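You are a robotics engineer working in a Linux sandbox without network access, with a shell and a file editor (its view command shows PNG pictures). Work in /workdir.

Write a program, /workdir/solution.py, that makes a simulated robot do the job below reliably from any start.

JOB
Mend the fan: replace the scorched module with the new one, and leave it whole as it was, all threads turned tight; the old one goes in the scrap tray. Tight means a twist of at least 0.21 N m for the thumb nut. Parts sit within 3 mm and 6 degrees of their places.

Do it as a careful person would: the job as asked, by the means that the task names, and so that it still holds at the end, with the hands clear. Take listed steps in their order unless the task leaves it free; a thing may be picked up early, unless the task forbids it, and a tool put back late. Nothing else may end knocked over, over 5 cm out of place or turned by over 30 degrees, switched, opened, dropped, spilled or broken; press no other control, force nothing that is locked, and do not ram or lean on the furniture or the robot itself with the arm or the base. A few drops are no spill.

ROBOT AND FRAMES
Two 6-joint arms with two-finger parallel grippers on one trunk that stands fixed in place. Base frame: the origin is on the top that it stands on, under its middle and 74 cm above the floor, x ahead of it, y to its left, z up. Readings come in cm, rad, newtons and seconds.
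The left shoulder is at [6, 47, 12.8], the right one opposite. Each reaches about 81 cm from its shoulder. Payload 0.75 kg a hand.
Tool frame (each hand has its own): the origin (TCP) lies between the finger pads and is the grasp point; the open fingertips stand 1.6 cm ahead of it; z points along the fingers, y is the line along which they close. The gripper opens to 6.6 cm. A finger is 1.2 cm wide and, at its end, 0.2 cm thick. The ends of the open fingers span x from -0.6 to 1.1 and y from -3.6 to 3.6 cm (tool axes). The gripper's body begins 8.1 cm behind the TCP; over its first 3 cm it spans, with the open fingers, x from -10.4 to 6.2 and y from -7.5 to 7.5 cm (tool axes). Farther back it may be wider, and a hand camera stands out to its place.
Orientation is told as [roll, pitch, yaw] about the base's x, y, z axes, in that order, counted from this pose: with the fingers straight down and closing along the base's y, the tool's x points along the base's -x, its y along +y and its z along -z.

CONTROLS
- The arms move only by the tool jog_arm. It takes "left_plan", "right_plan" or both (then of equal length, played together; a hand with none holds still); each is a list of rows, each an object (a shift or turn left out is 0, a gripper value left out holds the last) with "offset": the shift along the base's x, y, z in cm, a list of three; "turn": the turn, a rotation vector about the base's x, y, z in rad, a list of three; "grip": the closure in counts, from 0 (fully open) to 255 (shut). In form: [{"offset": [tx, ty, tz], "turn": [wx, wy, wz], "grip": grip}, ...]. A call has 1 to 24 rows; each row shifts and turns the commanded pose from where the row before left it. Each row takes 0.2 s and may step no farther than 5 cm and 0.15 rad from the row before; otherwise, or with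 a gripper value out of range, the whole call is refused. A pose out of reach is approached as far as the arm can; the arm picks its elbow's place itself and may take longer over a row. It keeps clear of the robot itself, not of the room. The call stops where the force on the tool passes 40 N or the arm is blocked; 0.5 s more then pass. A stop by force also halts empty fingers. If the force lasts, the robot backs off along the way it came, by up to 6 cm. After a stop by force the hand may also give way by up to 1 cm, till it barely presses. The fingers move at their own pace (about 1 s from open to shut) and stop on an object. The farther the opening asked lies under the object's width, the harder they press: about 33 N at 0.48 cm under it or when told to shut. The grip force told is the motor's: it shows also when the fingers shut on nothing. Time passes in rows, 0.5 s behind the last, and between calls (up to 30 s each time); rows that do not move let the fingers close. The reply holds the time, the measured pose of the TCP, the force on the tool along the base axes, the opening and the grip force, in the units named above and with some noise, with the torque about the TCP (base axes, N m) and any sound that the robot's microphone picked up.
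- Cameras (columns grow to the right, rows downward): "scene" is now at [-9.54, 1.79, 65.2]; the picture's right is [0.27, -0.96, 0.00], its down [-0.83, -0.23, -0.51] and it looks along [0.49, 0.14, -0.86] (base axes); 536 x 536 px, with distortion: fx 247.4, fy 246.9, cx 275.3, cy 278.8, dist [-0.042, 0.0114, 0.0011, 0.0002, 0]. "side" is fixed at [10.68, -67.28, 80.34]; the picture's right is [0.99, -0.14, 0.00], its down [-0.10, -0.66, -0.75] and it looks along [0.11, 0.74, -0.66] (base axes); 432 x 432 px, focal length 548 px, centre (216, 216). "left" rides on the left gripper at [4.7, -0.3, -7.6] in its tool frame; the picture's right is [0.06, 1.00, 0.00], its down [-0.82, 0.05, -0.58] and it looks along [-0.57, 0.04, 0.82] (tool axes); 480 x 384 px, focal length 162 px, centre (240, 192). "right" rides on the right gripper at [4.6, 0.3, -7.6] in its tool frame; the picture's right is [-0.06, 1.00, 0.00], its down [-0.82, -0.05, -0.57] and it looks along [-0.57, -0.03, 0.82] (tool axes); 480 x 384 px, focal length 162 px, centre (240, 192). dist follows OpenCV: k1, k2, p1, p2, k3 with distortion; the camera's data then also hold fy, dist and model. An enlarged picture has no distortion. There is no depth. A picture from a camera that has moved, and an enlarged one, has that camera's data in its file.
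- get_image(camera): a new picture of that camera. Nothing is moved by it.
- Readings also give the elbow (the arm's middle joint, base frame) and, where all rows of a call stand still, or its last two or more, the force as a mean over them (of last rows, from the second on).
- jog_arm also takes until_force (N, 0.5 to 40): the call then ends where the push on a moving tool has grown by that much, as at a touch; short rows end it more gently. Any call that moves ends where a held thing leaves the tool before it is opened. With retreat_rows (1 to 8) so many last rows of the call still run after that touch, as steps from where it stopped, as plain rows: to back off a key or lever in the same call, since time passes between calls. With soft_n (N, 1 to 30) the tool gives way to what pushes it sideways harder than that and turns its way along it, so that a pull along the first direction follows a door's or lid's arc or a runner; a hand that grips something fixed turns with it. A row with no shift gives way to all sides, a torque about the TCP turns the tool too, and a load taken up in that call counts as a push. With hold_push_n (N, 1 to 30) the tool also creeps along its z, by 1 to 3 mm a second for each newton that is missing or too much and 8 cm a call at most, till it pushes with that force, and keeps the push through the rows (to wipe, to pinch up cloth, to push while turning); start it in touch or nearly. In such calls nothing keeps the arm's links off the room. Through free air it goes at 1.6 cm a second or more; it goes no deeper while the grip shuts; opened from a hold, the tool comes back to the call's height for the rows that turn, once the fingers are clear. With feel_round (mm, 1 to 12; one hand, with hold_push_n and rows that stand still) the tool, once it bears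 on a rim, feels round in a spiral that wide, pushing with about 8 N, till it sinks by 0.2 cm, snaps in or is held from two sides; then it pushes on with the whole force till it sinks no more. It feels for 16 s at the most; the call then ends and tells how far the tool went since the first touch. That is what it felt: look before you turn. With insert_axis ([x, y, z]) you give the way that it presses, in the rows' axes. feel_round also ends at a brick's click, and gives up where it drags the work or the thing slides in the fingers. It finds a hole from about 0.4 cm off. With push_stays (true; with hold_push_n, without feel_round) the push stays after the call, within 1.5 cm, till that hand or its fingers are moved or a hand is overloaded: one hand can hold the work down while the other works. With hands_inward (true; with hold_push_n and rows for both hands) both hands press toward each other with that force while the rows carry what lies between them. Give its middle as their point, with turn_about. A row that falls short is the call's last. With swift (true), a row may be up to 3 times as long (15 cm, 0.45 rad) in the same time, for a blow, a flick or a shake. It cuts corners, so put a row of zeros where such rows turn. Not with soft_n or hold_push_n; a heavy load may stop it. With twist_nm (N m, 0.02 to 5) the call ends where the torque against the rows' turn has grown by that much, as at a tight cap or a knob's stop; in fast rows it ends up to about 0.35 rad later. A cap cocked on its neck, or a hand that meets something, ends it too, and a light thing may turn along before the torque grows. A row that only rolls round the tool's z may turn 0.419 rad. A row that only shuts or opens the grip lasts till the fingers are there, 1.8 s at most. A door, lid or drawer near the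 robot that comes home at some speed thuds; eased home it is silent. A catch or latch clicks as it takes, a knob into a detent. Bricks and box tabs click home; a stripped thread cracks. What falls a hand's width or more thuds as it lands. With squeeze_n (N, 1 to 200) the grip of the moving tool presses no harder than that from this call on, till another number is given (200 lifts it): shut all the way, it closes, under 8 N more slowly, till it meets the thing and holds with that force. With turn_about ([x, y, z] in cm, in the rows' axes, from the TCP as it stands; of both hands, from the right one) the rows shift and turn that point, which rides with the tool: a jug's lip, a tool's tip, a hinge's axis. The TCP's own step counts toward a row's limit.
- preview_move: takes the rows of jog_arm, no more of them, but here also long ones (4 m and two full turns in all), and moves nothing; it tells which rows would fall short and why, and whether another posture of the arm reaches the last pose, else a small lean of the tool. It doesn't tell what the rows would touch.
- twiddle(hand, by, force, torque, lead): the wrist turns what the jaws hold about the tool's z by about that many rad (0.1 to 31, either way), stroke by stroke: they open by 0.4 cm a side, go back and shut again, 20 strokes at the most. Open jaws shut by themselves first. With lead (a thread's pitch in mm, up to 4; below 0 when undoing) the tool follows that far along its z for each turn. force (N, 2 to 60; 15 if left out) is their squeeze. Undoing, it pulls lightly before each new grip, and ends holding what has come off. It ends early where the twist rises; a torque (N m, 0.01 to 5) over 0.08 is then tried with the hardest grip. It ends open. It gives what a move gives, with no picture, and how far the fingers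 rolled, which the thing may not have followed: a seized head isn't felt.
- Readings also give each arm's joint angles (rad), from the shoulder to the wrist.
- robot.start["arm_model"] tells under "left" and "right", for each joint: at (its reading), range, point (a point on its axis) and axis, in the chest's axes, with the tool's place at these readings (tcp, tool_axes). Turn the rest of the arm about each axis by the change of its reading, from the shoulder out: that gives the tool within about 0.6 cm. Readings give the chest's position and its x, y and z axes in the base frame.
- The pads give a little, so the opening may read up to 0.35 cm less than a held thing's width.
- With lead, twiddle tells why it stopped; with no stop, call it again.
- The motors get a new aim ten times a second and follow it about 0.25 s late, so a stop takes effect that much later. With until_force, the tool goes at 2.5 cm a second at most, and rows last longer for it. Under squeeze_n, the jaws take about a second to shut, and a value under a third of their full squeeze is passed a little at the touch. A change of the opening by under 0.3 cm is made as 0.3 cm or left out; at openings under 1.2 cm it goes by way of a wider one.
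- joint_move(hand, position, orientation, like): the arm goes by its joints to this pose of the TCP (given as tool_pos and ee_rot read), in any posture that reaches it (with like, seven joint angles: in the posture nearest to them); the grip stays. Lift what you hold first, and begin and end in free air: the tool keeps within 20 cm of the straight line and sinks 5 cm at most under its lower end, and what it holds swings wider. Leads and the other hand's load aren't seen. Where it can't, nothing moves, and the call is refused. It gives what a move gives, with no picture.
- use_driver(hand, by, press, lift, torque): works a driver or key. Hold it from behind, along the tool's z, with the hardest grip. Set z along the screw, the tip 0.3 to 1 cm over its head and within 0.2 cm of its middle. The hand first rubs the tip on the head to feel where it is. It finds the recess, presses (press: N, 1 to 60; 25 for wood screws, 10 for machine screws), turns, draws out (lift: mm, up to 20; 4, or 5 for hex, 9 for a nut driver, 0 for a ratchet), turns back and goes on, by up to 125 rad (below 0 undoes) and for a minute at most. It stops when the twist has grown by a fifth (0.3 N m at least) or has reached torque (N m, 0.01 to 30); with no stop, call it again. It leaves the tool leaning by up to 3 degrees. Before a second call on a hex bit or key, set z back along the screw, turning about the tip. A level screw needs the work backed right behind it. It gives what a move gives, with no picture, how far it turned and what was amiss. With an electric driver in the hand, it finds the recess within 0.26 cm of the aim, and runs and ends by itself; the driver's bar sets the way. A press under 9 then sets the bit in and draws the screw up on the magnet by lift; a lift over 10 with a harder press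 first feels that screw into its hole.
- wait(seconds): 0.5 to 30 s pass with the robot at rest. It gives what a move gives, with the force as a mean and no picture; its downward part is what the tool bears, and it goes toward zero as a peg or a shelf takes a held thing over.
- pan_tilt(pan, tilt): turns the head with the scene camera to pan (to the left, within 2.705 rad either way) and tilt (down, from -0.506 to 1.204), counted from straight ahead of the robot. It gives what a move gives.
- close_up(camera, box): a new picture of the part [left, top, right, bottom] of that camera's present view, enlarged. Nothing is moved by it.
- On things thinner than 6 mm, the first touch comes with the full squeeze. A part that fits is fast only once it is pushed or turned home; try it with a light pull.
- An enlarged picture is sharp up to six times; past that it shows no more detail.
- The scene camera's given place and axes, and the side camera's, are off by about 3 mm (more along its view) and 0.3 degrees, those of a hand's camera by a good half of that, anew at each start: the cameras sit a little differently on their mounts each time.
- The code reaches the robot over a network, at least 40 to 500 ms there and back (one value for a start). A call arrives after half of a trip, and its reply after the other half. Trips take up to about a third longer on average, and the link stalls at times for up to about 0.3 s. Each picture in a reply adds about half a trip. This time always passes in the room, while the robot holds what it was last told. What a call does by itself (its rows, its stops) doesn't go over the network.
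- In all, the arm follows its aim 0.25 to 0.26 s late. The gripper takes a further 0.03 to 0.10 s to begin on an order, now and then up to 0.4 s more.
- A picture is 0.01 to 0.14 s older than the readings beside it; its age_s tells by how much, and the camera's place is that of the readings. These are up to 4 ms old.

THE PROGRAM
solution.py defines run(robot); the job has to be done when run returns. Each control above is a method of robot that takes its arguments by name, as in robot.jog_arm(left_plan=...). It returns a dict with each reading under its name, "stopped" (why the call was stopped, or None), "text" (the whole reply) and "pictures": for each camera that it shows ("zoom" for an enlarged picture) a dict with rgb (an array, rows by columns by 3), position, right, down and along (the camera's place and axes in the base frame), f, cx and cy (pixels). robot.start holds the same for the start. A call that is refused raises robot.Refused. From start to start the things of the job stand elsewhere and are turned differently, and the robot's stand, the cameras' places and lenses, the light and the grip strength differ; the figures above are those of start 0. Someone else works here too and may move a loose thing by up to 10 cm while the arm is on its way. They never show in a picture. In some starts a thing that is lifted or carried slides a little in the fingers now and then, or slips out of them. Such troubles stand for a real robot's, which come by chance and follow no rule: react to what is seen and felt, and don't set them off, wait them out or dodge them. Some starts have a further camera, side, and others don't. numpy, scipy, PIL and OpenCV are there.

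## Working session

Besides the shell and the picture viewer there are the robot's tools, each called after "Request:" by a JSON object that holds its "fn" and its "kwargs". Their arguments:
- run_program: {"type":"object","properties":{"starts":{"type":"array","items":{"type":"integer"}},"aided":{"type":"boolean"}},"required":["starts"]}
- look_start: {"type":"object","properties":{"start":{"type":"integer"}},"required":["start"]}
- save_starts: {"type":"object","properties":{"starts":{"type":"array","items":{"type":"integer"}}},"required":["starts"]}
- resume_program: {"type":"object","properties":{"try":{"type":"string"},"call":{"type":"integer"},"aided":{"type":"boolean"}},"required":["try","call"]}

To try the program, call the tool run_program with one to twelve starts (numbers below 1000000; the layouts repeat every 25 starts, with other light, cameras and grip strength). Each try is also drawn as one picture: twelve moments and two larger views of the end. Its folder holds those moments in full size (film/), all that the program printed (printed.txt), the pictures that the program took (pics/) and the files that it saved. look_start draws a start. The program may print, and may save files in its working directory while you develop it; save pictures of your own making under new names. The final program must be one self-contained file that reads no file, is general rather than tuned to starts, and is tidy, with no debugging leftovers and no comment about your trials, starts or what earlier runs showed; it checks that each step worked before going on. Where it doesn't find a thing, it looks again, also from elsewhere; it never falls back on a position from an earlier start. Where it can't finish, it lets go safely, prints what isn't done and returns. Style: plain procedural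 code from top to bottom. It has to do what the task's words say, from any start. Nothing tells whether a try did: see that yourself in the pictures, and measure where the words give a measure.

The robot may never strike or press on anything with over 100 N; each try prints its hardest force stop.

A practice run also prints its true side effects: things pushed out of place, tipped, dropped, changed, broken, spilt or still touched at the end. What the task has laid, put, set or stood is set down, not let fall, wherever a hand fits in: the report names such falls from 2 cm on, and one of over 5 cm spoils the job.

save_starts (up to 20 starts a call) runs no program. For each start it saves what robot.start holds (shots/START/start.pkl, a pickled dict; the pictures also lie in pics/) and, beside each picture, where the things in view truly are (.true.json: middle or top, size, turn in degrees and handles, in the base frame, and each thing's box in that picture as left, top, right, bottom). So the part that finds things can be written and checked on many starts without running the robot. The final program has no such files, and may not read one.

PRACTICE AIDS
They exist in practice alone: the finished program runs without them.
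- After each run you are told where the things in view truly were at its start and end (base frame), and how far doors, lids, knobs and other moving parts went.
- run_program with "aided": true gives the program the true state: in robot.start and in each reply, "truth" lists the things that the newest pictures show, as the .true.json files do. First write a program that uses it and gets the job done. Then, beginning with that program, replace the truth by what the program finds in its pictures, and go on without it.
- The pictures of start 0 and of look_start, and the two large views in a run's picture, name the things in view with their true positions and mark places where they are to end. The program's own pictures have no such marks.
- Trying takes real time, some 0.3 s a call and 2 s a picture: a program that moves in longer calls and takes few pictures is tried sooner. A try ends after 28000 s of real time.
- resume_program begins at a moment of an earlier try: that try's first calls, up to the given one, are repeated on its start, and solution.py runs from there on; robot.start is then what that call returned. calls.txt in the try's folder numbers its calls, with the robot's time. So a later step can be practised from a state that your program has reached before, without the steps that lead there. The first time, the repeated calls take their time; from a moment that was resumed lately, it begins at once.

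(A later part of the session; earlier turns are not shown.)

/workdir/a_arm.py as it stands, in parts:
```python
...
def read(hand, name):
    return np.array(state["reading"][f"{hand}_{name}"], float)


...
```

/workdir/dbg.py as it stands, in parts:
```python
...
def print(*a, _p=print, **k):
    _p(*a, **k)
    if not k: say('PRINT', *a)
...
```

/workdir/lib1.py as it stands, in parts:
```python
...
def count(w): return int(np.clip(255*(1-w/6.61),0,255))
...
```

Request:
{"fn": "run_program", "kwargs": {"starts": [1250,1252,1254,1257,1259,1262,1266,1271], "aided": true}}

```text
start 1250: the program ran to its end; ended at 1517 s after 1078 calls; force stops 0; side effects: none; picture: runs/055_start1250/film.png
truly, at the start (base frame, cm): stove fan foot middle [30.6, 17.6, 6.1], turned -104.0 degrees; new module middle [13.4, 6.2, 1.7], turned -118.0 degrees; stove fan head middle [28.9, 18.0, 9.0], turned -104.0 degrees; thumb nut middle [30.6, 17.6, 12.0], turned -104.0 degrees; scorched module middle [30.6, 17.6, 6.5], turned -104.0 degrees; scrap top [13.3, 28.8, 0.4], turned -146.0 degrees; left curio cabinet left door middle [50.7, -62.7, 26.0], turned to 0.0 degrees (shut 0.0, open 100.0); green swivel arm middle [49.1, 42.1, 1.2], turned -45.0 degrees; scrap tray middle [13.3, 28.8, 1.1], turned -146.0 degrees; tower knob middle [48.7, 61.0, 1.2], turned -135.0 degrees; blue swivel arm middle [55.5, 48.4, 1.2], turned -45.0 degrees; stove fan leaflet middle [36.7, -8.6, 13.3], turned -134.0 degrees; dog biscuit middle [53.7, 65.1, 0.8], turned -135.0 degrees
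truly, at the end (base frame, cm): stove fan foot middle [30.5, 17.5, 6.1], turned -103.0 degrees; new module middle [13.4, 6.2, 1.7], turned -118.0 degrees; stove fan head middle [34.8, 57.9, 2.2], turned -110.0 degrees; thumb nut middle [37.1, 40.2, 0.8], turned 80.0 degrees; scorched module middle [30.5, 17.6, 6.5], turned -103.0 degrees; scrap top [13.3, 28.8, 0.4], turned -146.0 degrees; tower knob middle [48.7, 61.0, 1.2], turned -135.0 degrees; green swivel arm middle [49.1, 42.1, 1.2], turned -45.0 degrees; dog biscuit middle [53.7, 65.1, 0.8], turned -135.0 degrees; blue swivel arm middle [55.5, 48.4, 1.2], turned -45.0 degrees; left curio cabinet left door middle [50.7, -62.7, 26.0], turned to 0.0 degrees (shut 0.0, open 100.0); treat tower board middle [71.1, 63.3, 6.4], turned -135.0 degrees; scrap tray middle [13.3, 28.8, 1.1], turned -146.0 degrees; stove fan leaflet middle [36.7, -8.6, 13.3], turned -134.0 degrees
truly, parts that move: left curio cabinet left door turns from 0 (shut) to 100 (open) degrees: 0 at the start, 0 to 0 on the way, 0 at the end
thumb nut flip True [37.9, 38.5, 1.7] 121 upturned 212 165
thumb nut right True [37.1, 40.2, 0.8] 0 upright 377 153
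fan head flip True [40.8, 32.6, 2.2] 179 upturned 583 160
Trouble: stopped in row 7 (left hand): the held thing left the tool; the commanded pose is now the measured one
Trouble: stopped in row 9 (left hand): the held thing left the tool; the commanded pose is now the measured one
fan head right True [34.8, 57.9, 2.2] 0 upright 743 335

start 1252: the program ran to its end; ended at 1793 s after 1221 calls; force stops 0; side effects: none; picture: runs/055_start1252/film.png
truly, at the start (base frame, cm): stove fan foot middle [22.1, 18.0, 6.1], turned 157.0 degrees; new module middle [10.0, 7.8, 1.7], turned -150.0 degrees; stove fan head middle [22.8, 19.6, 9.0], turned 157.0 degrees; thumb nut middle [22.1, 18.0, 12.0], turned 157.0 degrees; scorched module middle [22.1, 18.0, 6.5], turned 157.0 degrees; scrap top [28.2, 35.2, 0.4], turned -108.0 degrees; left curio cabinet left door middle [50.7, -62.7, 26.0], turned to 0.0 degrees (shut 0.0, open 100.0); scrap tray middle [28.2, 35.2, 1.1], turned -108.0 degrees; green swivel arm middle [49.1, 42.1, 1.2], turned -45.0 degrees; blue swivel arm middle [55.5, 48.4, 1.2], turned -45.0 degrees; tower knob middle [48.7, 61.0, 1.2], turned -135.0 degrees; dog biscuit middle [53.7, 65.1, 0.8], turned -135.0 degrees
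truly, at the end (base frame, cm): stove fan foot middle [22.0, 18.6, 6.1], turned 159.0 degrees; new module middle [10.0, 7.8, 1.7], turned -150.0 degrees; stove fan head middle [-3.4, 20.5, 2.2], turned 116.0 degrees; thumb nut middle [36.6, 52.1, 0.8], turned -127.0 degrees; scorched module middle [22.0, 18.7, 6.5], turned 159.0 degrees; scrap top [28.2, 35.2, 0.4], turned -108.0 degrees; module rest middle [10.0, 7.8, 0.7], turned -150.0 degrees; left curio cabinet left door middle [50.7, -62.7, 26.0], turned to 0.0 degrees (shut 0.0, open 100.0); scrap tray middle [28.2, 35.2, 1.1], turned -108.0 degrees
truly, parts that move: left curio cabinet left door turns from 0 (shut) to 100 (open) degrees: 0 at the start, 0 to 0 on the way, 0 at the end
Trouble: the thumb nut does not lie where it was put
thumb nut flip True [37.7, 50.9, 1.7] 124 upturned 227 250
thumb nut right True [36.5, 53.6, 0.8] 0 upright 477 159
Trouble: stopped in row 5 (left hand): the held thing left the tool; the commanded pose is now the measured one
fan head flip True [-1.7, 20.7, 2.2] 179 upturned 699 362
fan head right True [-3.4, 20.5, 2.2] 0 upright 1061 160

start 1254: the program ran to its end; ended at 1828 s after 1075 calls; force stops 0; side effects: none; picture: runs/055_start1254/film.png
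truly, at the start (base frame, cm): stove fan foot middle [32.8, 0.0, 6.1], turned -140.0 degrees; new module middle [32.2, -13.6, 1.7], turned -92.0 degrees; stove fan head middle [31.7, 1.3, 9.0], turned -140.0 degrees; thumb nut middle [32.8, 0.0, 12.0], turned -140.0 degrees; scorched module middle [32.8, 0.0, 6.5], turned -140.0 degrees; scrap top [28.5, 23.5, 0.4], turned -83.0 degrees; module rest middle [32.2, -13.6, 0.7], turned -92.0 degrees; scrap tray middle [28.5, 23.5, 1.1], turned -83.0 degrees; stove fan leaflet middle [60.5, 13.9, 13.3], turned -92.0 degrees; green swivel arm middle [35.0, 44.5, 1.2], turned 0.0 degrees
truly, at the end (base frame, cm): stove fan foot middle [30.5, -3.2, 6.1], turned -140.0 degrees; new module middle [32.2, -13.6, 1.7], turned -92.0 degrees; stove fan head middle [37.0, -39.0, 2.2], turned -55.0 degrees; thumb nut middle [33.7, -27.5, 0.8], turned -31.0 degrees; scorched module middle [30.5, -3.3, 6.5], turned -141.0 degrees; scrap top [28.5, 23.5, 0.4], turned -83.0 degrees; module rest middle [32.2, -13.6, 0.7], turned -92.0 degrees; green swivel arm middle [35.0, 44.5, 1.2], turned 0.0 degrees; blue swivel arm middle [35.0, 53.5, 1.2], turned 0.0 degrees; scrap tray middle [28.5, 23.5, 1.1], turned -83.0 degrees; tower knob middle [21.3, 57.6, 1.2], turned -90.0 degrees; dog biscuit middle [21.9, 64.0, 0.8], turned -90.0 degrees
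thumb nut flip True [33.6, -27.0, 0.8] 180 upturned 305 158
thumb nut right True [33.7, -27.5, 0.8] 0 upright 463 163
fan head flip True [37.9, -37.5, 2.2] 179 upturned 692 150
Trouble: the fan head does not lie where it was put
fan head right True [37.0, -39.0, 2.2] 0 upright 842 233

start 1257: the program ran to its end; ended at 1701 s after 1022 calls; force stops 0; side effects: none; picture: runs/055_start1257/film.png
truly, at the start (base frame, cm): stove fan foot middle [22.8, 7.6, 6.1], turned -165.0 degrees; new module middle [9.3, 12.3, 1.7], turned -145.0 degrees; stove fan head middle [22.4, 9.3, 9.0], turned -165.0 degrees; thumb nut middle [22.8, 7.6, 12.0], turned -165.0 degrees; scrap top [26.3, 35.7, 0.4], turned -137.0 degrees; scrap tray middle [26.3, 35.7, 1.1], turned -137.0 degrees; left curio cabinet left door middle [50.7, -62.7, 26.0], turned to 0.0 degrees (shut 0.0, open 100.0); green swivel arm middle [49.1, 42.1, 1.2], turned -45.0 degrees; model car middle [55.5, -52.7, 9.0], turned 120.0 degrees; blue swivel arm middle [55.5, 48.4, 1.2], turned -45.0 degrees; tower knob middle [48.7, 61.0, 1.2], turned -135.0 degrees; left cabinet third shelf left car rear wheel middle [58.4, -57.6, 7.4], turned to 0.0 degrees (shut 0.0, open 360.0); stove fan leaflet middle [38.4, -4.9, 13.3], turned -134.0 degrees
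truly, at the end (base frame, cm): stove fan foot middle [22.9, 8.0, 6.1], turned -162.0 degrees; new module middle [9.3, 12.3, 1.7], turned -145.0 degrees; stove fan head middle [-4.1, 21.4, 2.2], turned 137.0 degrees; thumb nut middle [36.5, 23.5, 0.8], turned -35.0 degrees; scorched module middle [22.9, 8.1, 6.5], turned -163.0 degrees; scrap top [26.3, 35.7, 0.4], turned -137.0 degrees; module rest middle [9.3, 12.3, 0.7], turned -145.0 degrees; left curio cabinet left door middle [50.7, -62.7, 26.0], turned to 0.0 degrees (shut 0.0, open 100.0); model car middle [55.5, -52.7, 9.0], turned 120.0 degrees; scrap tray middle [26.3, 35.7, 1.1], turned -137.0 degrees; left cabinet third shelf left car rear wheel middle [58.4, -57.6, 7.4], turned to 0.0 degrees (shut 0.0, open 360.0); stove fan leaflet middle [38.4, -4.9, 13.3], turned -134.0 degrees
truly, parts that move: left curio cabinet left door turns from 0 (shut) to 100 (open) degrees: 0 at the start, 0 to 0 on the way, 0 at the end; left cabinet third shelf left car rear wheel turns from 0 (shut) to 360 (open) degrees: 0 at the start, 0 to 0 on the way, 0 at the end
Trouble: stopped in row 2 (left hand): the held thing left the tool; the commanded pose is now the measured one
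Trouble: the thumb nut is not where it was put
thumb nut flip True [36.8, 23.9, 0.8] 180 upturned 261 242
thumb nut right True [36.5, 23.5, 0.8] 0 upright 503 156
fan head flip True [-3.1, 22.6, 2.2] 179 upturned 711 165
fan head right True [-4.1, 21.4, 2.2] 0 upright 876 146

start 1259: the program ran to its end; ended at 1668 s after 1027 calls; force stops 0; side effects: none; picture: runs/055_start1259/film.png
truly, at the start (base frame, cm): stove fan foot middle [25.6, 9.6, 6.1], turned -148.0 degrees; new module middle [7.6, 11.1, 1.7], turned -158.0 degrees; stove fan head middle [24.7, 11.1, 9.0], turned -148.0 degrees; thumb nut middle [25.6, 9.6, 12.0], turned -148.0 degrees; scrap top [20.3, 28.9, 0.4], turned -118.0 degrees; left curio cabinet left door middle [50.7, -62.7, 26.0], turned to 0.0 degrees (shut 0.0, open 100.0); scrap tray middle [20.3, 28.9, 1.1], turned -118.0 degrees; green swivel arm middle [49.1, 42.1, 1.2], turned -45.0 degrees; tower knob middle [48.7, 61.0, 1.2], turned -135.0 degrees; blue swivel arm middle [55.5, 48.4, 1.2], turned -45.0 degrees; stove fan leaflet middle [36.3, -7.8, 13.3], turned -133.0 degrees
truly, at the end (base frame, cm): stove fan foot middle [25.6, 9.3, 6.1], turned -148.0 degrees; new module middle [7.6, 11.1, 1.7], turned -158.0 degrees; stove fan head middle [34.2, 54.4, 2.2], turned -53.0 degrees; thumb nut middle [36.4, 39.4, 0.8], turned 55.0 degrees; scorched module middle [25.6, 9.3, 6.5], turned -148.0 degrees; scrap top [20.3, 28.9, 0.4], turned -118.0 degrees; tower knob middle [48.7, 61.0, 1.2], turned -135.0 degrees; green swivel arm middle [49.1, 42.1, 1.2], turned -45.0 degrees; dog biscuit middle [53.7, 65.1, 0.8], turned -135.0 degrees; blue swivel arm middle [55.5, 48.4, 1.2], turned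 -45.0 degrees; left curio cabinet left door middle [50.7, -62.7, 26.0], turned to 0.0 degrees (shut 0.0, open 100.0); scrap tray middle [20.3, 28.9, 1.1], turned -118.0 degrees; treat tower board middle [71.1, 63.3, 6.4], turned -135.0 degrees; stove fan leaflet middle [36.3, -7.8, 13.3], turned -133.0 degrees
truly, parts that move: left curio cabinet left door turns from 0 (shut) to 100 (open) degrees: 0 at the start, 0 to 0 on the way, 0 at the end
thumb nut flip True [36.4, 29.3, 0.8] 180 upturned 219 185
thumb nut right True [36.4, 39.4, 0.8] 0 upright 404 156
fan head flip True [41.8, 25.6, 2.2] 179 upturned 619 159
Trouble: the fan head does not lie where it was put
fan head right True [34.2, 54.4, 2.2] 0 upright 778 249

start 1262: the program ran to its end; ended at 1487 s after 925 calls; force stops 0; side effects: none; picture: runs/055_start1262/film.png
truly, at the start (base frame, cm): stove fan foot middle [27.7, 14.7, 6.1], turned -88.0 degrees; new module middle [10.2, 6.2, 1.7], turned -131.0 degrees; stove fan head middle [26.0, 14.7, 9.0], turned -88.0 degrees; thumb nut middle [27.7, 14.7, 12.0], turned -88.0 degrees; scrap top [12.1, 28.2, 0.4], turned -165.0 degrees; left curio cabinet left door middle [50.7, -62.7, 26.0], turned to 0.0 degrees (shut 0.0, open 100.0); green swivel arm middle [49.1, 42.1, 1.2], turned -45.0 degrees; scrap tray middle [12.1, 28.2, 1.1], turned -165.0 degrees; tower knob middle [48.7, 61.0, 1.2], turned -135.0 degrees; blue swivel arm middle [55.5, 48.4, 1.2], turned -45.0 degrees
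truly, at the end (base frame, cm): stove fan foot middle [27.5, 14.8, 6.1], turned -88.0 degrees; new module middle [10.2, 6.2, 1.7], turned -131.0 degrees; stove fan head middle [41.1, 30.5, 2.2], turned -95.0 degrees; thumb nut middle [34.6, 36.4, 0.8], turned 69.0 degrees; scorched module middle [27.5, 14.8, 6.5], turned -88.0 degrees; scrap top [12.1, 28.2, 0.4], turned -165.0 degrees; green swivel arm middle [49.1, 42.1, 1.2], turned -45.0 degrees; blue swivel arm middle [55.5, 48.4, 1.2], turned -45.0 degrees; left curio cabinet left door middle [50.7, -62.7, 26.0], turned to 0.0 degrees (shut 0.0, open 100.0); stove fan leaflet middle [39.4, -1.4, 13.3], turned -134.0 degrees; tower knob middle [48.7, 61.0, 1.2], turned -135.0 degrees; scrap tray middle [12.1, 28.2, 1.1], turned -165.0 degrees; dog biscuit middle [53.7, 65.1, 0.8], turned -135.0 degrees; module rest middle [10.2, 6.2, 0.7], turned -131.0 degrees
truly, parts that move: left curio cabinet left door turns from 0 (shut) to 100 (open) degrees: 0 at the start, 0 to 0 on the way, 0 at the end
thumb nut flip True [36.9, 37.2, 0.8] 180 upturned 219 161
thumb nut right True [35.1, 35.4, 0.8] 0 upright 380 147
fan head flip True [40.3, 29.4, 2.8] 172 upturned 587 183
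fan head right True [41.1, 30.5, 2.2] 0 upright 770 155

start 1266: the program ran to its end; ended at 1611 s after 1038 calls; force stops 0; side effects: none; picture: runs/055_start1266/film.png
truly, at the start (base frame, cm): stove fan foot middle [11.0, 24.0, 6.1], turned -165.0 degrees; new module middle [0.0, 13.7, 1.7], turned -135.0 degrees; stove fan head middle [10.5, 25.7, 9.0], turned -165.0 degrees; thumb nut middle [11.0, 24.0, 12.0], turned -165.0 degrees; scrap top [33.7, 25.9, 0.4], turned -161.0 degrees; scrap tray middle [33.7, 25.9, 1.1], turned -161.0 degrees; left curio cabinet left door middle [50.7, -62.7, 26.0], turned to 0.0 degrees (shut 0.0, open 100.0); green swivel arm middle [49.1, 42.1, 1.2], turned -45.0 degrees; blue swivel arm middle [55.5, 48.4, 1.2], turned -45.0 degrees; tower knob middle [48.7, 61.0, 1.2], turned -135.0 degrees; stove fan leaflet middle [21.2, -6.9, 13.3], turned -137.0 degrees; dog biscuit middle [53.7, 65.1, 0.8], turned -135.0 degrees
truly, at the end (base frame, cm): stove fan foot middle [11.2, 24.1, 6.1], turned -164.0 degrees; new module middle [0.0, 13.7, 1.7], turned -135.0 degrees; stove fan head middle [34.6, 38.9, 2.2], turned -127.0 degrees; thumb nut middle [34.6, 64.4, 0.8], turned -42.0 degrees; scorched module middle [11.2, 24.2, 6.5], turned -165.0 degrees; scrap top [33.7, 25.9, 0.4], turned -161.0 degrees; scrap tray middle [33.7, 25.9, 1.1], turned -161.0 degrees; green swivel arm middle [49.1, 42.1, 1.2], turned -45.0 degrees; blue swivel arm middle [55.5, 48.4, 1.2], turned -45.0 degrees; left curio cabinet left door middle [50.7, -62.7, 26.0], turned to 0.0 degrees (shut 0.0, open 100.0); tower knob middle [48.7, 61.0, 1.2], turned -135.0 degrees; dog biscuit middle [53.7, 65.1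, 0.8], turned -135.0 degrees; stove fan leaflet middle [21.2, -6.9, 13.3], turned -137.0 degrees
truly, parts that move: left curio cabinet left door turns from 0 (shut) to 100 (open) degrees: 0 at the start, 0 to 0 on the way, 0 at the end
Trouble: the thumb nut is not where it was put
thumb nut flip True [34.4, 65.0, 1.8] 126 upturned 238 261
thumb nut right True [34.3, 63.6, 0.8] 0 upright 499 163
fan head flip True [33.6, 39.3, 2.2] 179 upturned 719 167
fan head right True [34.6, 38.9, 2.2] 0 upright 886 152

start 1271: the program ran to its end; ended at 1770 s after 1048 calls; force stops 0; side effects: none; picture: runs/055_start1271/film.png
truly, at the start (base frame, cm): stove fan foot middle [24.6, 9.7, 6.1], turned -132.0 degrees; new module middle [8.1, 9.4, 1.7], turned -148.0 degrees; stove fan head middle [23.3, 10.9, 9.0], turned -132.0 degrees; thumb nut middle [24.6, 9.7, 12.0], turned -132.0 degrees; scorched module middle [24.6, 9.7, 6.5], turned -132.0 degrees; scrap top [18.2, 29.5, 0.4], turned 44.0 degrees; left curio cabinet left door middle [50.7, -62.7, 26.0], turned to 0.0 degrees (shut 0.0, open 100.0); scrap tray middle [18.2, 29.5, 1.1], turned 44.0 degrees; green swivel arm middle [49.1, 42.1, 1.2], turned -45.0 degrees; stove fan leaflet middle [37.9, -6.8, 13.3], turned -135.0 degrees; blue swivel arm middle [55.5, 48.4, 1.2], turned -45.0 degrees
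truly, at the end (base frame, cm): stove fan foot middle [24.4, 9.5, 6.1], turned -131.0 degrees; new module middle [8.1, 9.4, 1.7], turned -148.0 degrees; stove fan head middle [35.3, 58.0, 2.2], turned -125.0 degrees; thumb nut middle [35.8, 31.6, 0.8], turned 68.0 degrees; scorched module middle [24.4, 9.5, 6.5], turned -131.0 degrees; scrap top [18.2, 29.5, 0.4], turned 44.0 degrees; tower knob middle [48.7, 61.0, 1.2], turned -135.0 degrees; green swivel arm middle [49.1, 42.1, 1.2], turned -45.0 degrees; dog biscuit middle [53.7, 65.1, 0.8], turned -135.0 degrees; blue swivel arm middle [55.5, 48.4, 1.2], turned -45.0 degrees; left curio cabinet left door middle [50.7, -62.7, 26.0], turned to 0.0 degrees (shut 0.0, open 100.0); scrap tray middle [18.2, 29.5, 1.1], turned 44.0 degrees; treat tower board middle [71.1, 63.3, 6.4], turned -135.0 degrees; stove fan leaflet middle [37.9, -6.8, 13.3], turned -135.0 degrees
truly, parts that move: left curio cabinet left door turns from 0 (shut) to 100 (open) degrees: 0 at the start, 0 to 0 on the way, 0 at the end
Trouble: stopped in row 6 (left hand): the held thing left the tool; the commanded pose is now the measured one
thumb nut flip True [36.4, 30.9, 0.8] 180 upturned 211 301
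thumb nut right True [35.8, 31.5, 0.8] 0 upright 512 149
fan head flip True [33.5, 42.5, 2.2] 179 upturned 721 158
fan head right True [35.3, 58.0, 2.2] 0 upright 879 169
```

```bash
cd /workdir && mkdir -p old/v27 && cp a_arm.py b_see.py c_job.py dbg.py old/v27/ && cat a_arm.py b_see.py c_job.py > solution.py && python - <<'EOF'
import ast,re,collections
src=open('solution.py').read(); tree=ast.parse(src)
loads=collections.Counter(n.id for n in ast.walk(tree) if isinstance(n,ast.Name) and isinstance(n.ctx,ast.Load))
for n in tree.body:
    names=[]
    if isinstance(n,(ast.FunctionDef,ast.ClassDef)): names=[n.name]
    elif isinstance(n,ast.Assign): names=[m.id for t in n.targets for m in ast.walk(t) if isinstance(m,ast.Name)]
    elif isinstance(n,(ast.Import,ast.ImportFrom)): names=[a.asname or a.name for a in n.names]
    for x in names:
        if not loads[x]: print('unused',x)
    if isinstance(n,ast.FunctionDef):
        L={m.id for m in ast.walk(n) if isinstance(m,ast.Name) and isinstance(m.ctx,ast.Load)}
        S={m.id for m in ast.walk(n) if isinstance(m,ast.Name) and isinstance(m.ctx,ast.Store)}|{a.arg for a in n.args.args}
        if S-L-{'_'}: print(n.name,'unused local',S-L-{'_'})
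import builtins
defined={m.id for m in ast.walk(tree) if isinstance(m,ast.Name) and isinstance(m.ctx,ast.Store)}|{m.name for m in ast.walk(tree) if isinstance(m,(ast.FunctionDef,ast.ClassDef))}|{m.arg for m in ast.walk(tree) if isinstance(m,ast.arg)}|{a.asname or a.name for m in ast.walk(tree) if isinstance(m,(ast.Import,ast.ImportFrom)) for a in m.names}|set(dir(builtins))|{'reason'}
print('undefined',set(loads)-defined)
print(max(map(len,src.split('\n'))), src.count('\n'))
EOF
```

```text
unused run
undefined set()
130 1409
```

Request:
{"fn": "run_program", "kwargs": {"starts": [112,113,114,115,116,117,118,119,120,121,122,123]}}

```text
start 112: the program ran to its end; ended at 1181 s after 934 calls; force stops 0; side effects: none; picture: runs/056_start112/film.png
truly, at the start (base frame, cm): stove fan foot middle [27.7, 14.7, 6.1], turned -88.0 degrees; new module middle [10.2, 6.2, 1.7], turned -131.0 degrees; stove fan head middle [26.0, 14.7, 9.0], turned -88.0 degrees; thumb nut middle [27.7, 14.7, 12.0], turned -88.0 degrees; scorched module middle [27.7, 14.7, 6.5], turned -88.0 degrees; scrap top [12.1, 28.2, 0.4], turned -165.0 degrees; left curio cabinet left door middle [50.7, -62.7, 26.0], turned to 0.0 degrees (shut 0.0, open 100.0); green swivel arm middle [49.1, 42.1, 1.2], turned -45.0 degrees; blue swivel arm middle [55.5, 48.4, 1.2], turned -45.0 degrees; tower knob middle [48.7, 61.0, 1.2], turned -135.0 degrees; scrap tray middle [12.1, 28.2, 1.1], turned -165.0 degrees
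truly, at the end (base frame, cm): stove fan foot middle [27.1, 15.6, 6.1], turned -91.0 degrees; new module middle [27.0, 15.6, 6.5], turned 179.0 degrees; stove fan head middle [25.3, 15.6, 9.0], turned -92.0 degrees; thumb nut middle [27.1, 15.6, 12.0], turned 10.0 degrees; scorched module middle [12.1, 28.0, 0.7], turned -75.0 degrees; scrap top [12.1, 28.2, 0.4], turned -165.0 degrees; left curio cabinet left door middle [50.7, -62.7, 26.0], turned to 0.0 degrees (shut 0.0, open 100.0); green swivel arm middle [49.1, 42.1, 1.2], turned -45.0 degrees; scrap tray middle [12.1, 28.2, 1.1], turned -165.0 degrees; blue swivel arm middle [55.5, 48.4, 1.2], turned -45.0 degrees; tower knob middle [48.7, 61.0, 1.2], turned -135.0 degrees
truly, parts that move: left curio cabinet left door turns from 0 (shut) to 100 (open) degrees: 0 at the start, 0 to 0 on the way, 0 at the end
Trouble: stopped in row 6 (left hand): the held thing left the tool; the commanded pose is now the measured one
The thumb nut is tightened with 0.30 N m

start 113: the program ran to its end; ended at 1093 s after 738 calls; force stops 0; side effects: none; picture: runs/056_start113/film.png
truly, at the start (base frame, cm): stove fan foot middle [28.3, 15.4, 6.1], turned -117.0 degrees; new module middle [11.2, 7.4, 1.7], turned -117.0 degrees; stove fan head middle [26.7, 16.2, 9.0], turned -117.0 degrees; thumb nut middle [28.3, 15.4, 12.0], turned -117.0 degrees; scorched module middle [28.3, 15.4, 6.5], turned -117.0 degrees; scrap top [15.4, 27.3, 0.4], turned 92.0 degrees; green swivel arm middle [49.1, 42.1, 1.2], turned -45.0 degrees; left curio cabinet left door middle [50.7, -62.7, 26.0], turned to 0.0 degrees (shut 0.0, open 100.0); scrap tray middle [15.4, 27.3, 1.1], turned 92.0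 degrees; blue swivel arm middle [55.5, 48.4, 1.2], turned -45.0 degrees; tower knob middle [48.7, 61.0, 1.2], turned -135.0 degrees; stove fan leaflet middle [33.3, -10.0, 13.3], turned -134.0 degrees; dog biscuit middle [53.7, 65.1, 0.8], turned -135.0 degrees
truly, at the end (base frame, cm): stove fan foot middle [27.9, 16.4, 6.1], turned -126.0 degrees; new module middle [27.9, 16.4, 6.5], turned 143.0 degrees; stove fan head middle [26.5, 17.5, 9.0], turned -126.0 degrees; thumb nut middle [27.9, 16.4, 12.0], turned 44.0 degrees; scorched module middle [15.6, 27.7, 0.7], turned 3.0 degrees; scrap top [15.5, 27.8, 0.4], turned 92.0 degrees; left curio cabinet left door middle [50.7, -62.7, 26.0], turned to 0.0 degrees (shut 0.0, open 100.0); scrap tray middle [15.5, 27.8, 1.1], turned 92.0 degrees; green swivel arm middle [49.1, 42.1, 1.2], turned -45.0 degrees; stove fan leaflet middle [33.3, -10.0, 13.3], turned -134.0 degrees; blue swivel arm middle [55.5, 48.4, 1.2], turned -45.0 degrees; tower knob middle [48.7, 61.0, 1.2], turned -135.0 degrees
truly, parts that move: left curio cabinet left door turns from 0 (shut) to 100 (open) degrees: 0 at the start, 0 to 0 on the way, 0 at the end
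The thumb nut is tightened with 0.33 N m

start 114: the program ran to its end; ended at 1068 s after 786 calls; force stops 0; side effects: none; picture: runs/056_start114/film.png
truly, at the start (base frame, cm): stove fan foot middle [19.8, 16.3, 6.1], turned -107.0 degrees; new module middle [7.2, 6.9, 1.7], turned -125.0 degrees; stove fan head middle [18.1, 16.8, 9.0], turned -107.0 degrees; thumb nut middle [19.8, 16.3, 12.0], turned -107.0 degrees; scrap top [25.1, 35.0, 0.4], turned -158.0 degrees; left curio cabinet left door middle [50.7, -62.7, 26.0], turned to 0.0 degrees (shut 0.0, open 100.0); scrap tray middle [25.1, 35.0, 1.1], turned -158.0 degrees; green swivel arm middle [49.1, 42.1, 1.2], turned -45.0 degrees; stove fan leaflet middle [29.6, -5.9, 13.3], turned -146.0 degrees; blue swivel arm middle [55.5, 48.4, 1.2], turned -45.0 degrees
truly, at the end (base frame, cm): stove fan foot middle [19.8, 18.0, 6.1], turned -109.0 degrees; new module middle [19.8, 18.0, 6.5], turned 70.0 degrees; stove fan head middle [18.1, 18.6, 9.0], turned -110.0 degrees; thumb nut middle [19.8, 18.0, 12.0], turned -5.0 degrees; scorched module middle [25.4, 34.8, 0.7], turned -68.0 degrees; scrap top [25.1, 34.9, 0.4], turned -158.0 degrees; left curio cabinet left door middle [50.7, -62.7, 26.0], turned to 0.0 degrees (shut 0.0, open 100.0); scrap tray middle [25.1, 34.9, 1.1], turned -158.0 degrees; green swivel arm middle [49.1, 42.1, 1.2], turned -45.0 degrees; blue swivel arm middle [55.5, 48.4, 1.2], turned -45.0 degrees; tower knob middle [48.7, 61.0, 1.2], turned -135.0 degrees; stove fan leaflet middle [29.6, -5.9, 13.3], turned -146.0 degrees
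truly, parts that move: left curio cabinet left door turns from 0 (shut) to 100 (open) degrees: 0 at the start, 0 to 0 on the way, 0 at the end
Trouble: stopped in row 1 (left hand): the held thing left the tool; the commanded pose is now the measured one
Trouble: stopped in row 5 (left hand): the held thing left the tool; the commanded pose is now the measured one
The thumb nut is tightened with 0.32 N m

start 115: the program ran to its end; ended at 1189 s after 785 calls; force stops 0; side effects: none; picture: runs/056_start115/film.png
truly, at the start (base frame, cm): stove fan foot middle [23.4, 9.4, 6.1], turned 174.0 degrees; new module middle [8.9, 4.3, 1.7], turned -168.0 degrees; stove fan head middle [23.6, 11.2, 9.0], turned 174.0 degrees; thumb nut middle [23.4, 9.4, 12.0], turned 174.0 degrees; scrap top [23.1, 33.1, 0.4], turned -132.0 degrees; left curio cabinet left door middle [50.7, -62.7, 26.0], turned to 0.0 degrees (shut 0.0, open 100.0); scrap tray middle [23.1, 33.1, 1.1], turned -132.0 degrees; green swivel arm middle [49.1, 42.1, 1.2], turned -45.0 degrees; blue swivel arm middle [55.5, 48.4, 1.2], turned -45.0 degrees; tower knob middle [48.7, 61.0, 1.2], turned -135.0 degrees; stove fan leaflet middle [33.2, -9.4, 13.3], turned -139.0 degrees
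truly, at the end (base frame, cm): stove fan foot middle [22.5, 11.2, 6.1], turned 169.0 degrees; new module middle [22.4, 11.2, 6.5], turned 169.0 degrees; stove fan head middle [22.8, 12.9, 9.0], turned 169.0 degrees; thumb nut middle [22.5, 11.2, 12.0], turned -79.0 degrees; scorched module middle [23.2, 32.9, 0.7], turned 138.0 degrees; scrap top [23.3, 32.9, 0.4], turned -132.0 degrees; left curio cabinet left door middle [50.7, -62.7, 26.0], turned to 0.0 degrees (shut 0.0, open 100.0); scrap tray middle [23.3, 32.9, 1.1], turned -132.0 degrees; green swivel arm middle [49.1, 42.1, 1.2], turned -45.0 degrees; stove fan leaflet middle [33.2, -9.4, 13.3], turned -139.0 degrees; blue swivel arm middle [55.5, 48.4, 1.2], turned -45.0 degrees; tower knob middle [48.7, 61.0, 1.2], turned -135.0 degrees
truly, parts that move: left curio cabinet left door turns from 0 (shut) to 100 (open) degrees: 0 at the start, 0 to 0 on the way, 0 at the end
The thumb nut is tightened with 0.31 N m

start 116: the program ran to its end; ended at 1617 s after 1288 calls; force stops 0; side effects: none; picture: runs/056_start116/film.png
truly, at the start (base frame, cm): stove fan foot middle [11.0, 24.0, 6.1], turned -165.0 degrees; new module middle [0.0, 13.7, 1.7], turned -135.0 degrees; stove fan head middle [10.5, 25.7, 9.0], turned -165.0 degrees; thumb nut middle [11.0, 24.0, 12.0], turned -165.0 degrees; scrap top [33.7, 25.9, 0.4], turned -161.0 degrees; scrap tray middle [33.7, 25.9, 1.1], turned -161.0 degrees; left curio cabinet left door middle [50.7, -62.7, 26.0], turned to 0.0 degrees (shut 0.0, open 100.0); green swivel arm middle [49.1, 42.1, 1.2], turned -45.0 degrees; blue swivel arm middle [55.5, 48.4, 1.2], turned -45.0 degrees; stove fan leaflet middle [21.2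, -6.9, 13.3], turned -137.0 degrees; tower knob middle [48.7, 61.0, 1.2], turned -135.0 degrees
truly, at the end (base frame, cm): stove fan foot middle [10.8, 24.5, 6.1], turned -171.0 degrees; new module middle [10.8, 24.6, 6.5], turned -170.0 degrees; stove fan head middle [10.5, 26.2, 9.0], turned -171.0 degrees; thumb nut middle [10.8, 24.5, 12.0], turned -150.0 degrees; scorched module middle [33.2, 25.1, 0.7], turned -72.0 degrees; scrap top [33.3, 25.5, 0.4], turned -161.0 degrees; left curio cabinet left door middle [50.7, -62.7, 26.0], turned to 0.0 degrees (shut 0.0, open 100.0); scrap tray middle [33.3, 25.5, 1.1], turned -161.0 degrees; green swivel arm middle [49.1, 42.1, 1.2], turned -45.0 degrees; blue swivel arm middle [55.5, 48.4, 1.2], turned -45.0 degrees; tower knob middle [48.7, 61.0, 1.2], turned -135.0 degrees; stove fan leaflet middle [21.2, -6.9, 13.3], turned -137.0 degrees
truly, parts that move: left curio cabinet left door turns from 0 (shut) to 100 (open) degrees: 0 at the start, 0 to 0 on the way, 0 at the end
Trouble: the fan head does not sit on the stud
Trouble: the fan head does not sit on the stud
Trouble: stopped in row 7 (left hand): the held thing left the tool; the commanded pose is now the measured one
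Trouble: the thumb nut does not sit on the stud
The thumb nut is tightened with 0.33 N m

start 117: the program ran to its end; ended at 1539 s after 1024 calls; force stops 0; side effects: none; picture: runs/056_start117/film.png
truly, at the start (base frame, cm): stove fan foot middle [23.1, 8.9, 6.1], turned -136.0 degrees; new module middle [6.0, 12.2, 1.7], turned -157.0 degrees; stove fan head middle [21.8, 10.2, 9.0], turned -136.0 degrees; thumb nut middle [23.1, 8.9, 12.0], turned -136.0 degrees; scrap top [25.3, 36.8, 0.4], turned -111.0 degrees; left curio cabinet left door middle [50.7, -62.7, 26.0], turned to 0.0 degrees (shut 0.0, open 100.0); scrap tray middle [25.3, 36.8, 1.1], turned -111.0 degrees; model car middle [55.5, -52.7, 9.0], turned 120.0 degrees; stove fan leaflet middle [29.9, -10.6, 13.3], turned -133.0 degrees; green swivel arm middle [49.1, 42.1, 1.2], turned -45.0 degrees
truly, at the end (base frame, cm): stove fan foot middle [22.0, 10.8, 6.1], turned -138.0 degrees; new module middle [22.0, 10.8, 6.5], turned 133.0 degrees; stove fan head middle [20.8, 12.1, 9.0], turned -137.0 degrees; thumb nut middle [22.0, 10.8, 12.0], turned 3.0 degrees; scorched module middle [25.4, 36.7, 0.7], turned -21.0 degrees; scrap top [25.2, 36.4, 0.4], turned -111.0 degrees; left curio cabinet left door middle [50.7, -62.7, 26.0], turned to 0.0 degrees (shut 0.0, open 100.0); scrap tray middle [25.2, 36.4, 1.1], turned -111.0 degrees; green swivel arm middle [49.1, 42.1, 1.2], turned -45.0 degrees; model car middle [55.5, -52.7, 9.0], turned 120.0 degrees; stove fan leaflet middle [29.9, -10.6, 13.3], turned -133.0 degrees; blue swivel arm middle [55.5, 48.4, 1.2], turned -45.0 degrees; tower knob middle [48.7, 61.0, 1.2], turned -135.0 degrees
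truly, parts that move: left curio cabinet left door turns from 0 (shut) to 100 (open) degrees: 0 at the start, 0 to 0 on the way, 0 at the end
Trouble: stopped in row 18 (left hand): the held thing left the tool; the commanded pose is now the measured one
Trouble: the thumb nut does not lie where it was put
The thumb nut is tightened with 0.34 N m

start 118: the program ran to its end; ended at 988 s after 903 calls; force stops 0; side effects: none; picture: runs/056_start118/film.png
truly, at the start (base frame, cm): stove fan foot middle [25.1, 9.1, 6.1], turned -132.0 degrees; new module middle [9.9, 9.2, 1.7], turned -130.0 degrees; stove fan head middle [23.8, 10.3, 9.0], turned -132.0 degrees; thumb nut middle [25.1, 9.1, 12.0], turned -132.0 degrees; scorched module middle [25.1, 9.1, 6.5], turned -132.0 degrees; scrap top [18.4, 23.9, 0.4], turned 130.0 degrees; left curio cabinet left door middle [50.7, -62.7, 26.0], turned to 0.0 degrees (shut 0.0, open 100.0); green swivel arm middle [49.1, 42.1, 1.2], turned -45.0 degrees; scrap tray middle [18.4, 23.9, 1.1], turned 130.0 degrees; blue swivel arm middle [55.5, 48.4, 1.2], turned -45.0 degrees; tower knob middle [48.7, 61.0, 1.2], turned -135.0 degrees; stove fan leaflet middle [38.2, -6.1, 13.3], turned -134.0 degrees
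truly, at the end (base frame, cm): stove fan foot middle [25.2, 12.6, 6.1], turned -132.0 degrees; new module middle [25.2, 12.6, 6.5], turned 137.0 degrees; stove fan head middle [23.9, 13.8, 9.0], turned -133.0 degrees; thumb nut middle [25.2, 12.6, 12.0], turned 32.0 degrees; scorched module middle [18.1, 24.4, 0.7], turned -140.0 degrees; scrap top [18.0, 24.3, 0.4], turned 130.0 degrees; left curio cabinet left door middle [50.7, -62.7, 26.0], turned to 0.0 degrees (shut 0.0, open 100.0); scrap tray middle [18.0, 24.3, 1.1], turned 130.0 degrees; green swivel arm middle [49.1, 42.1, 1.2], turned -45.0 degrees; blue swivel arm middle [55.5, 48.4, 1.2], turned -45.0 degrees; tower knob middle [48.7, 61.0, 1.2], turned -135.0 degrees; stove fan leaflet middle [38.2, -6.1, 13.3], turned -134.0 degrees
truly, parts that move: left curio cabinet left door turns from 0 (shut) to 100 (open) degrees: 0 at the start, 0 to 0 on the way, 0 at the end
The thumb nut is tightened with 0.30 N m

start 119: the program ran to its end; ended at 1023 s after 763 calls; force stops 0; side effects: none; picture: runs/056_start119/film.png
truly, at the start (base frame, cm): stove fan foot middle [22.5, 3.8, 6.1], turned -157.0 degrees; new module middle [9.8, 7.3, 1.7], turned -132.0 degrees; stove fan head middle [21.8, 5.4, 9.0], turned -157.0 degrees; thumb nut middle [22.5, 3.8, 12.0], turned -157.0 degrees; scorched module middle [22.5, 3.8, 6.5], turned -157.0 degrees; scrap top [13.0, 30.3, 0.4], turned -157.0 degrees; left curio cabinet left door middle [50.7, -62.7, 26.0], turned to 0.0 degrees (shut 0.0, open 100.0); scrap tray middle [13.0, 30.3, 1.1], turned -157.0 degrees; green swivel arm middle [49.1, 42.1, 1.2], turned -45.0 degrees; blue swivel arm middle [55.5, 48.4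, 1.2], turned -45.0 degrees; tower knob middle [48.7, 61.0, 1.2], turned -135.0 degrees
truly, at the end (base frame, cm): stove fan foot middle [22.3, 4.6, 6.1], turned -155.0 degrees; new module middle [22.3, 4.5, 6.5], turned 115.0 degrees; stove fan head middle [21.6, 6.1, 9.0], turned -155.0 degrees; thumb nut middle [22.3, 4.6, 12.0], turned -17.0 degrees; scorched module middle [12.7, 30.2, 0.7], turned -67.0 degrees; scrap top [12.4, 30.1, 0.4], turned -157.0 degrees; left curio cabinet left door middle [50.7, -62.7, 26.0], turned to 0.0 degrees (shut 0.0, open 100.0); scrap tray middle [12.4, 30.1, 1.1], turned -157.0 degrees; green swivel arm middle [49.1, 42.1, 1.2], turned -45.0 degrees; blue swivel arm middle [55.5, 48.4, 1.2], turned -45.0 degrees; tower knob middle [48.7, 61.0, 1.2], turned -135.0 degrees
truly, parts that move: left curio cabinet left door turns from 0 (shut) to 100 (open) degrees: 0 at the start, 0 to 0 on the way, 0 at the end
The thumb nut is tightened with 0.33 N m

start 120: the program ran to its end; ended at 1020 s after 767 calls; force stops 0; side effects: none; picture: runs/056_start120/film.png
truly, at the start (base frame, cm): stove fan foot middle [23.3, 12.7, 6.1], turned -107.0 degrees; new module middle [4.8, 7.8, 1.7], turned -138.0 degrees; stove fan head middle [21.7, 13.2, 9.0], turned -107.0 degrees; thumb nut middle [23.3, 12.7, 12.0], turned -107.0 degrees; scrap top [20.7, 32.3, 0.4], turned -158.0 degrees; green swivel arm middle [49.1, 42.1, 1.2], turned -45.0 degrees; scrap tray middle [20.7, 32.3, 1.1], turned -158.0 degrees; left curio cabinet left door middle [50.7, -62.7, 26.0], turned to 0.0 degrees (shut 0.0, open 100.0); blue swivel arm middle [55.5, 48.4, 1.2], turned -45.0 degrees; tower knob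 middle [48.7, 61.0, 1.2], turned -135.0 degrees; model car middle [55.5, -52.7, 9.0], turned 120.0 degrees; dog biscuit middle [53.7, 65.1, 0.8], turned -135.0 degrees; stove fan leaflet middle [27.9, -8.9, 13.3], turned -135.0 degrees
truly, at the end (base frame, cm): stove fan foot middle [23.2, 13.4, 6.1], turned -108.0 degrees; new module middle [23.2, 13.3, 6.5], turned 72.0 degrees; stove fan head middle [21.6, 13.9, 9.0], turned -108.0 degrees; thumb nut middle [23.2, 13.4, 12.0], turned -25.0 degrees; scorched module middle [21.3, 32.3, 0.7], turned -69.0 degrees; scrap top [21.3, 32.5, 0.4], turned -158.0 degrees; left curio cabinet left door middle [50.7, -62.7, 26.0], turned to 0.0 degrees (shut 0.0, open 100.0); scrap tray middle [21.3, 32.5, 1.1], turned -158.0 degrees; green swivel arm middle [49.1, 42.1, 1.2], turned -45.0 degrees; model car middle [55.5, -52.7, 9.0], turned 120.0 degrees; stove fan leaflet middle [27.9, -8.9, 13.3], turned -135.0 degrees; blue swivel arm middle [55.5, 48.4, 1.2], turned -45.0 degrees; tower knob middle [48.7, 61.0, 1.2], turned -135.0 degrees
truly, parts that move: left curio cabinet left door turns from 0 (shut) to 100 (open) degrees: 0 at the start, 0 to 0 on the way, 0 at the end
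The thumb nut is tightened with 0.32 N m

start 121: the program ran to its end; ended at 1100 s after 793 calls; force stops 0; side effects: none; picture: runs/056_start121/film.png
truly, at the start (base frame, cm): stove fan foot middle [24.6, 9.7, 6.1], turned -132.0 degrees; new module middle [8.1, 9.4, 1.7], turned -148.0 degrees; stove fan head middle [23.3, 10.9, 9.0], turned -132.0 degrees; thumb nut middle [24.6, 9.7, 12.0], turned -132.0 degrees; scorched module middle [24.6, 9.7, 6.5], turned -132.0 degrees; scrap top [18.2, 29.5, 0.4], turned 44.0 degrees; left curio cabinet left door middle [50.7, -62.7, 26.0], turned to 0.0 degrees (shut 0.0, open 100.0); green swivel arm middle [49.1, 42.1, 1.2], turned -45.0 degrees; scrap tray middle [18.2, 29.5, 1.1], turned 44.0 degrees; blue swivel arm middle [55.5, 48.4, 1.2], turned -45.0 degrees; tower knob middle [48.7, 61.0, 1.2], turned -135.0 degrees; dog biscuit middle [53.7, 65.1, 0.8], turned -135.0 degrees; stove fan leaflet middle [37.9, -6.8, 13.3], turned -135.0 degrees
truly, at the end (base frame, cm): stove fan foot middle [23.6, 10.6, 6.1], turned -137.0 degrees; new module middle [23.6, 10.6, 6.5], turned 133.0 degrees; stove fan head middle [22.3, 11.9, 9.0], turned -136.0 degrees; thumb nut middle [23.6, 10.6, 12.0], turned 22.0 degrees; scorched module middle [16.5, 30.7, 0.7], turned -47.0 degrees; scrap top [17.8, 29.1, 0.4], turned 44.0 degrees; left curio cabinet left door middle [50.7, -62.7, 26.0], turned to 0.0 degrees (shut 0.0, open 100.0); scrap tray middle [17.8, 29.1, 1.1], turned 44.0 degrees; green swivel arm middle [49.1, 42.1, 1.2], turned -45.0 degrees; blue swivel arm middle [55.5, 48.4, 1.2], turned -45.0 degrees; tower knob middle [48.7, 61.0, 1.2], turned -135.0 degrees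; stove fan leaflet middle [37.9, -6.8, 13.3], turned -135.0 degrees
truly, parts that move: left curio cabinet left door turns from 0 (shut) to 100 (open) degrees: 0 at the start, 0 to 0 on the way, 0 at the end
Trouble: the scorched module does not lie where it was put
The thumb nut is tightened with 0.31 N m

start 122: the program ran to its end; ended at 895 s after 730 calls; force stops 0; side effects: none; picture: runs/056_start122/film.png
truly, at the start (base frame, cm): stove fan foot middle [13.5, 16.0, 6.1], turned -137.0 degrees; new module middle [14.9, 0.4, 1.7], turned -109.0 degrees; stove fan head middle [12.3, 17.3, 9.0], turned -137.0 degrees; thumb nut middle [13.5, 16.0, 12.0], turned -137.0 degrees; scrap top [24.4, 39.4, 0.4], turned -122.0 degrees; left curio cabinet left door middle [50.7, -62.7, 26.0], turned to 0.0 degrees (shut 0.0, open 100.0); scrap tray middle [24.4, 39.4, 1.1], turned -122.0 degrees; green swivel arm middle [49.1, 42.1, 1.2], turned -45.0 degrees; stove fan leaflet middle [28.7, -14.8, 13.3], turned -135.0 degrees; blue swivel arm middle [55.5, 48.4, 1.2], turned -45.0 degrees; tower knob middle [48.7, 61.0, 1.2], turned -135.0 degrees
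truly, at the end (base frame, cm): stove fan foot middle [13.0, 16.0, 6.1], turned -142.0 degrees; new module middle [13.0, 16.0, 6.5], turned -143.0 degrees; stove fan head middle [12.0, 17.3, 9.0], turned -143.0 degrees; thumb nut middle [13.0, 16.0, 12.0], turned 23.0 degrees; scorched module middle [24.3, 39.0, 0.7], turned -32.0 degrees; scrap top [24.4, 39.4, 0.4], turned -122.0 degrees; left curio cabinet left door middle [50.7, -62.7, 26.0], turned to 0.0 degrees (shut 0.0, open 100.0); scrap tray middle [24.4, 39.4, 1.1], turned -122.0 degrees; green swivel arm middle [49.1, 42.1, 1.2], turned -45.0 degrees; stove fan leaflet middle [28.7, -14.8, 13.3], turned -135.0 degrees; blue swivel arm middle [55.5, 48.4, 1.2], turned -45.0 degrees; tower knob middle [48.7, 61.0, 1.2], turned -135.0 degrees
truly, parts that move: left curio cabinet left door turns from 0 (shut) to 100 (open) degrees: 0 at the start, 0 to 0 on the way, 0 at the end
The thumb nut is tightened with 0.33 N m

start 123: the program ran to its end; ended at 1081 s after 826 calls; force stops 0; side effects: none; picture: runs/056_start123/film.png
truly, at the start (base frame, cm): stove fan foot middle [15.6, 20.1, 6.1], turned -154.0 degrees; new module middle [11.1, 8.3, 1.7], turned -111.0 degrees; stove fan head middle [14.8, 21.7, 9.0], turned -154.0 degrees; thumb nut middle [15.6, 20.1, 12.0], turned -154.0 degrees; scorched module middle [15.6, 20.1, 6.5], turned -154.0 degrees; scrap top [30.0, 36.8, 0.4], turned -144.0 degrees; scrap tray middle [30.0, 36.8, 1.1], turned -144.0 degrees; green swivel arm middle [49.1, 42.1, 1.2], turned -45.0 degrees; left curio cabinet left door middle [50.7, -62.7, 26.0], turned to 0.0 degrees (shut 0.0, open 100.0); blue swivel arm middle [55.5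, 48.4, 1.2], turned -45.0 degrees; tower knob middle [48.7, 61.0, 1.2], turned -135.0 degrees; dog biscuit middle [53.7, 65.1, 0.8], turned -135.0 degrees; stove fan leaflet middle [24.6, -5.5, 13.3], turned -143.0 degrees
truly, at the end (base frame, cm): stove fan foot middle [14.8, 20.6, 6.1], turned -157.0 degrees; new module middle [14.8, 20.6, 6.5], turned 112.0 degrees; stove fan head middle [14.2, 22.2, 9.0], turned -158.0 degrees; thumb nut middle [14.8, 20.6, 12.0], turned -5.0 degrees; scorched module middle [29.4, 36.1, 0.7], turned -55.0 degrees; scrap top [29.5, 36.4, 0.4], turned -144.0 degrees; scrap tray middle [29.5, 36.4, 1.1], turned -144.0 degrees; left curio cabinet left door middle [50.7, -62.7, 26.0], turned to 0.0 degrees (shut 0.0, open 100.0); green swivel arm middle [49.1, 42.1, 1.2], turned -45.0 degrees; blue swivel arm middle [55.5, 48.4, 1.2], turned -45.0 degrees; tower knob middle [48.7, 61.0, 1.2], turned -135.0 degrees; stove fan leaflet middle [24.6, -5.5, 13.3], turned -143.0 degrees
truly, parts that move: left curio cabinet left door turns from 0 (shut) to 100 (open) degrees: 0 at the start, 0 to 0 on the way, 0 at the end
The thumb nut is tightened with 0.31 N m
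```

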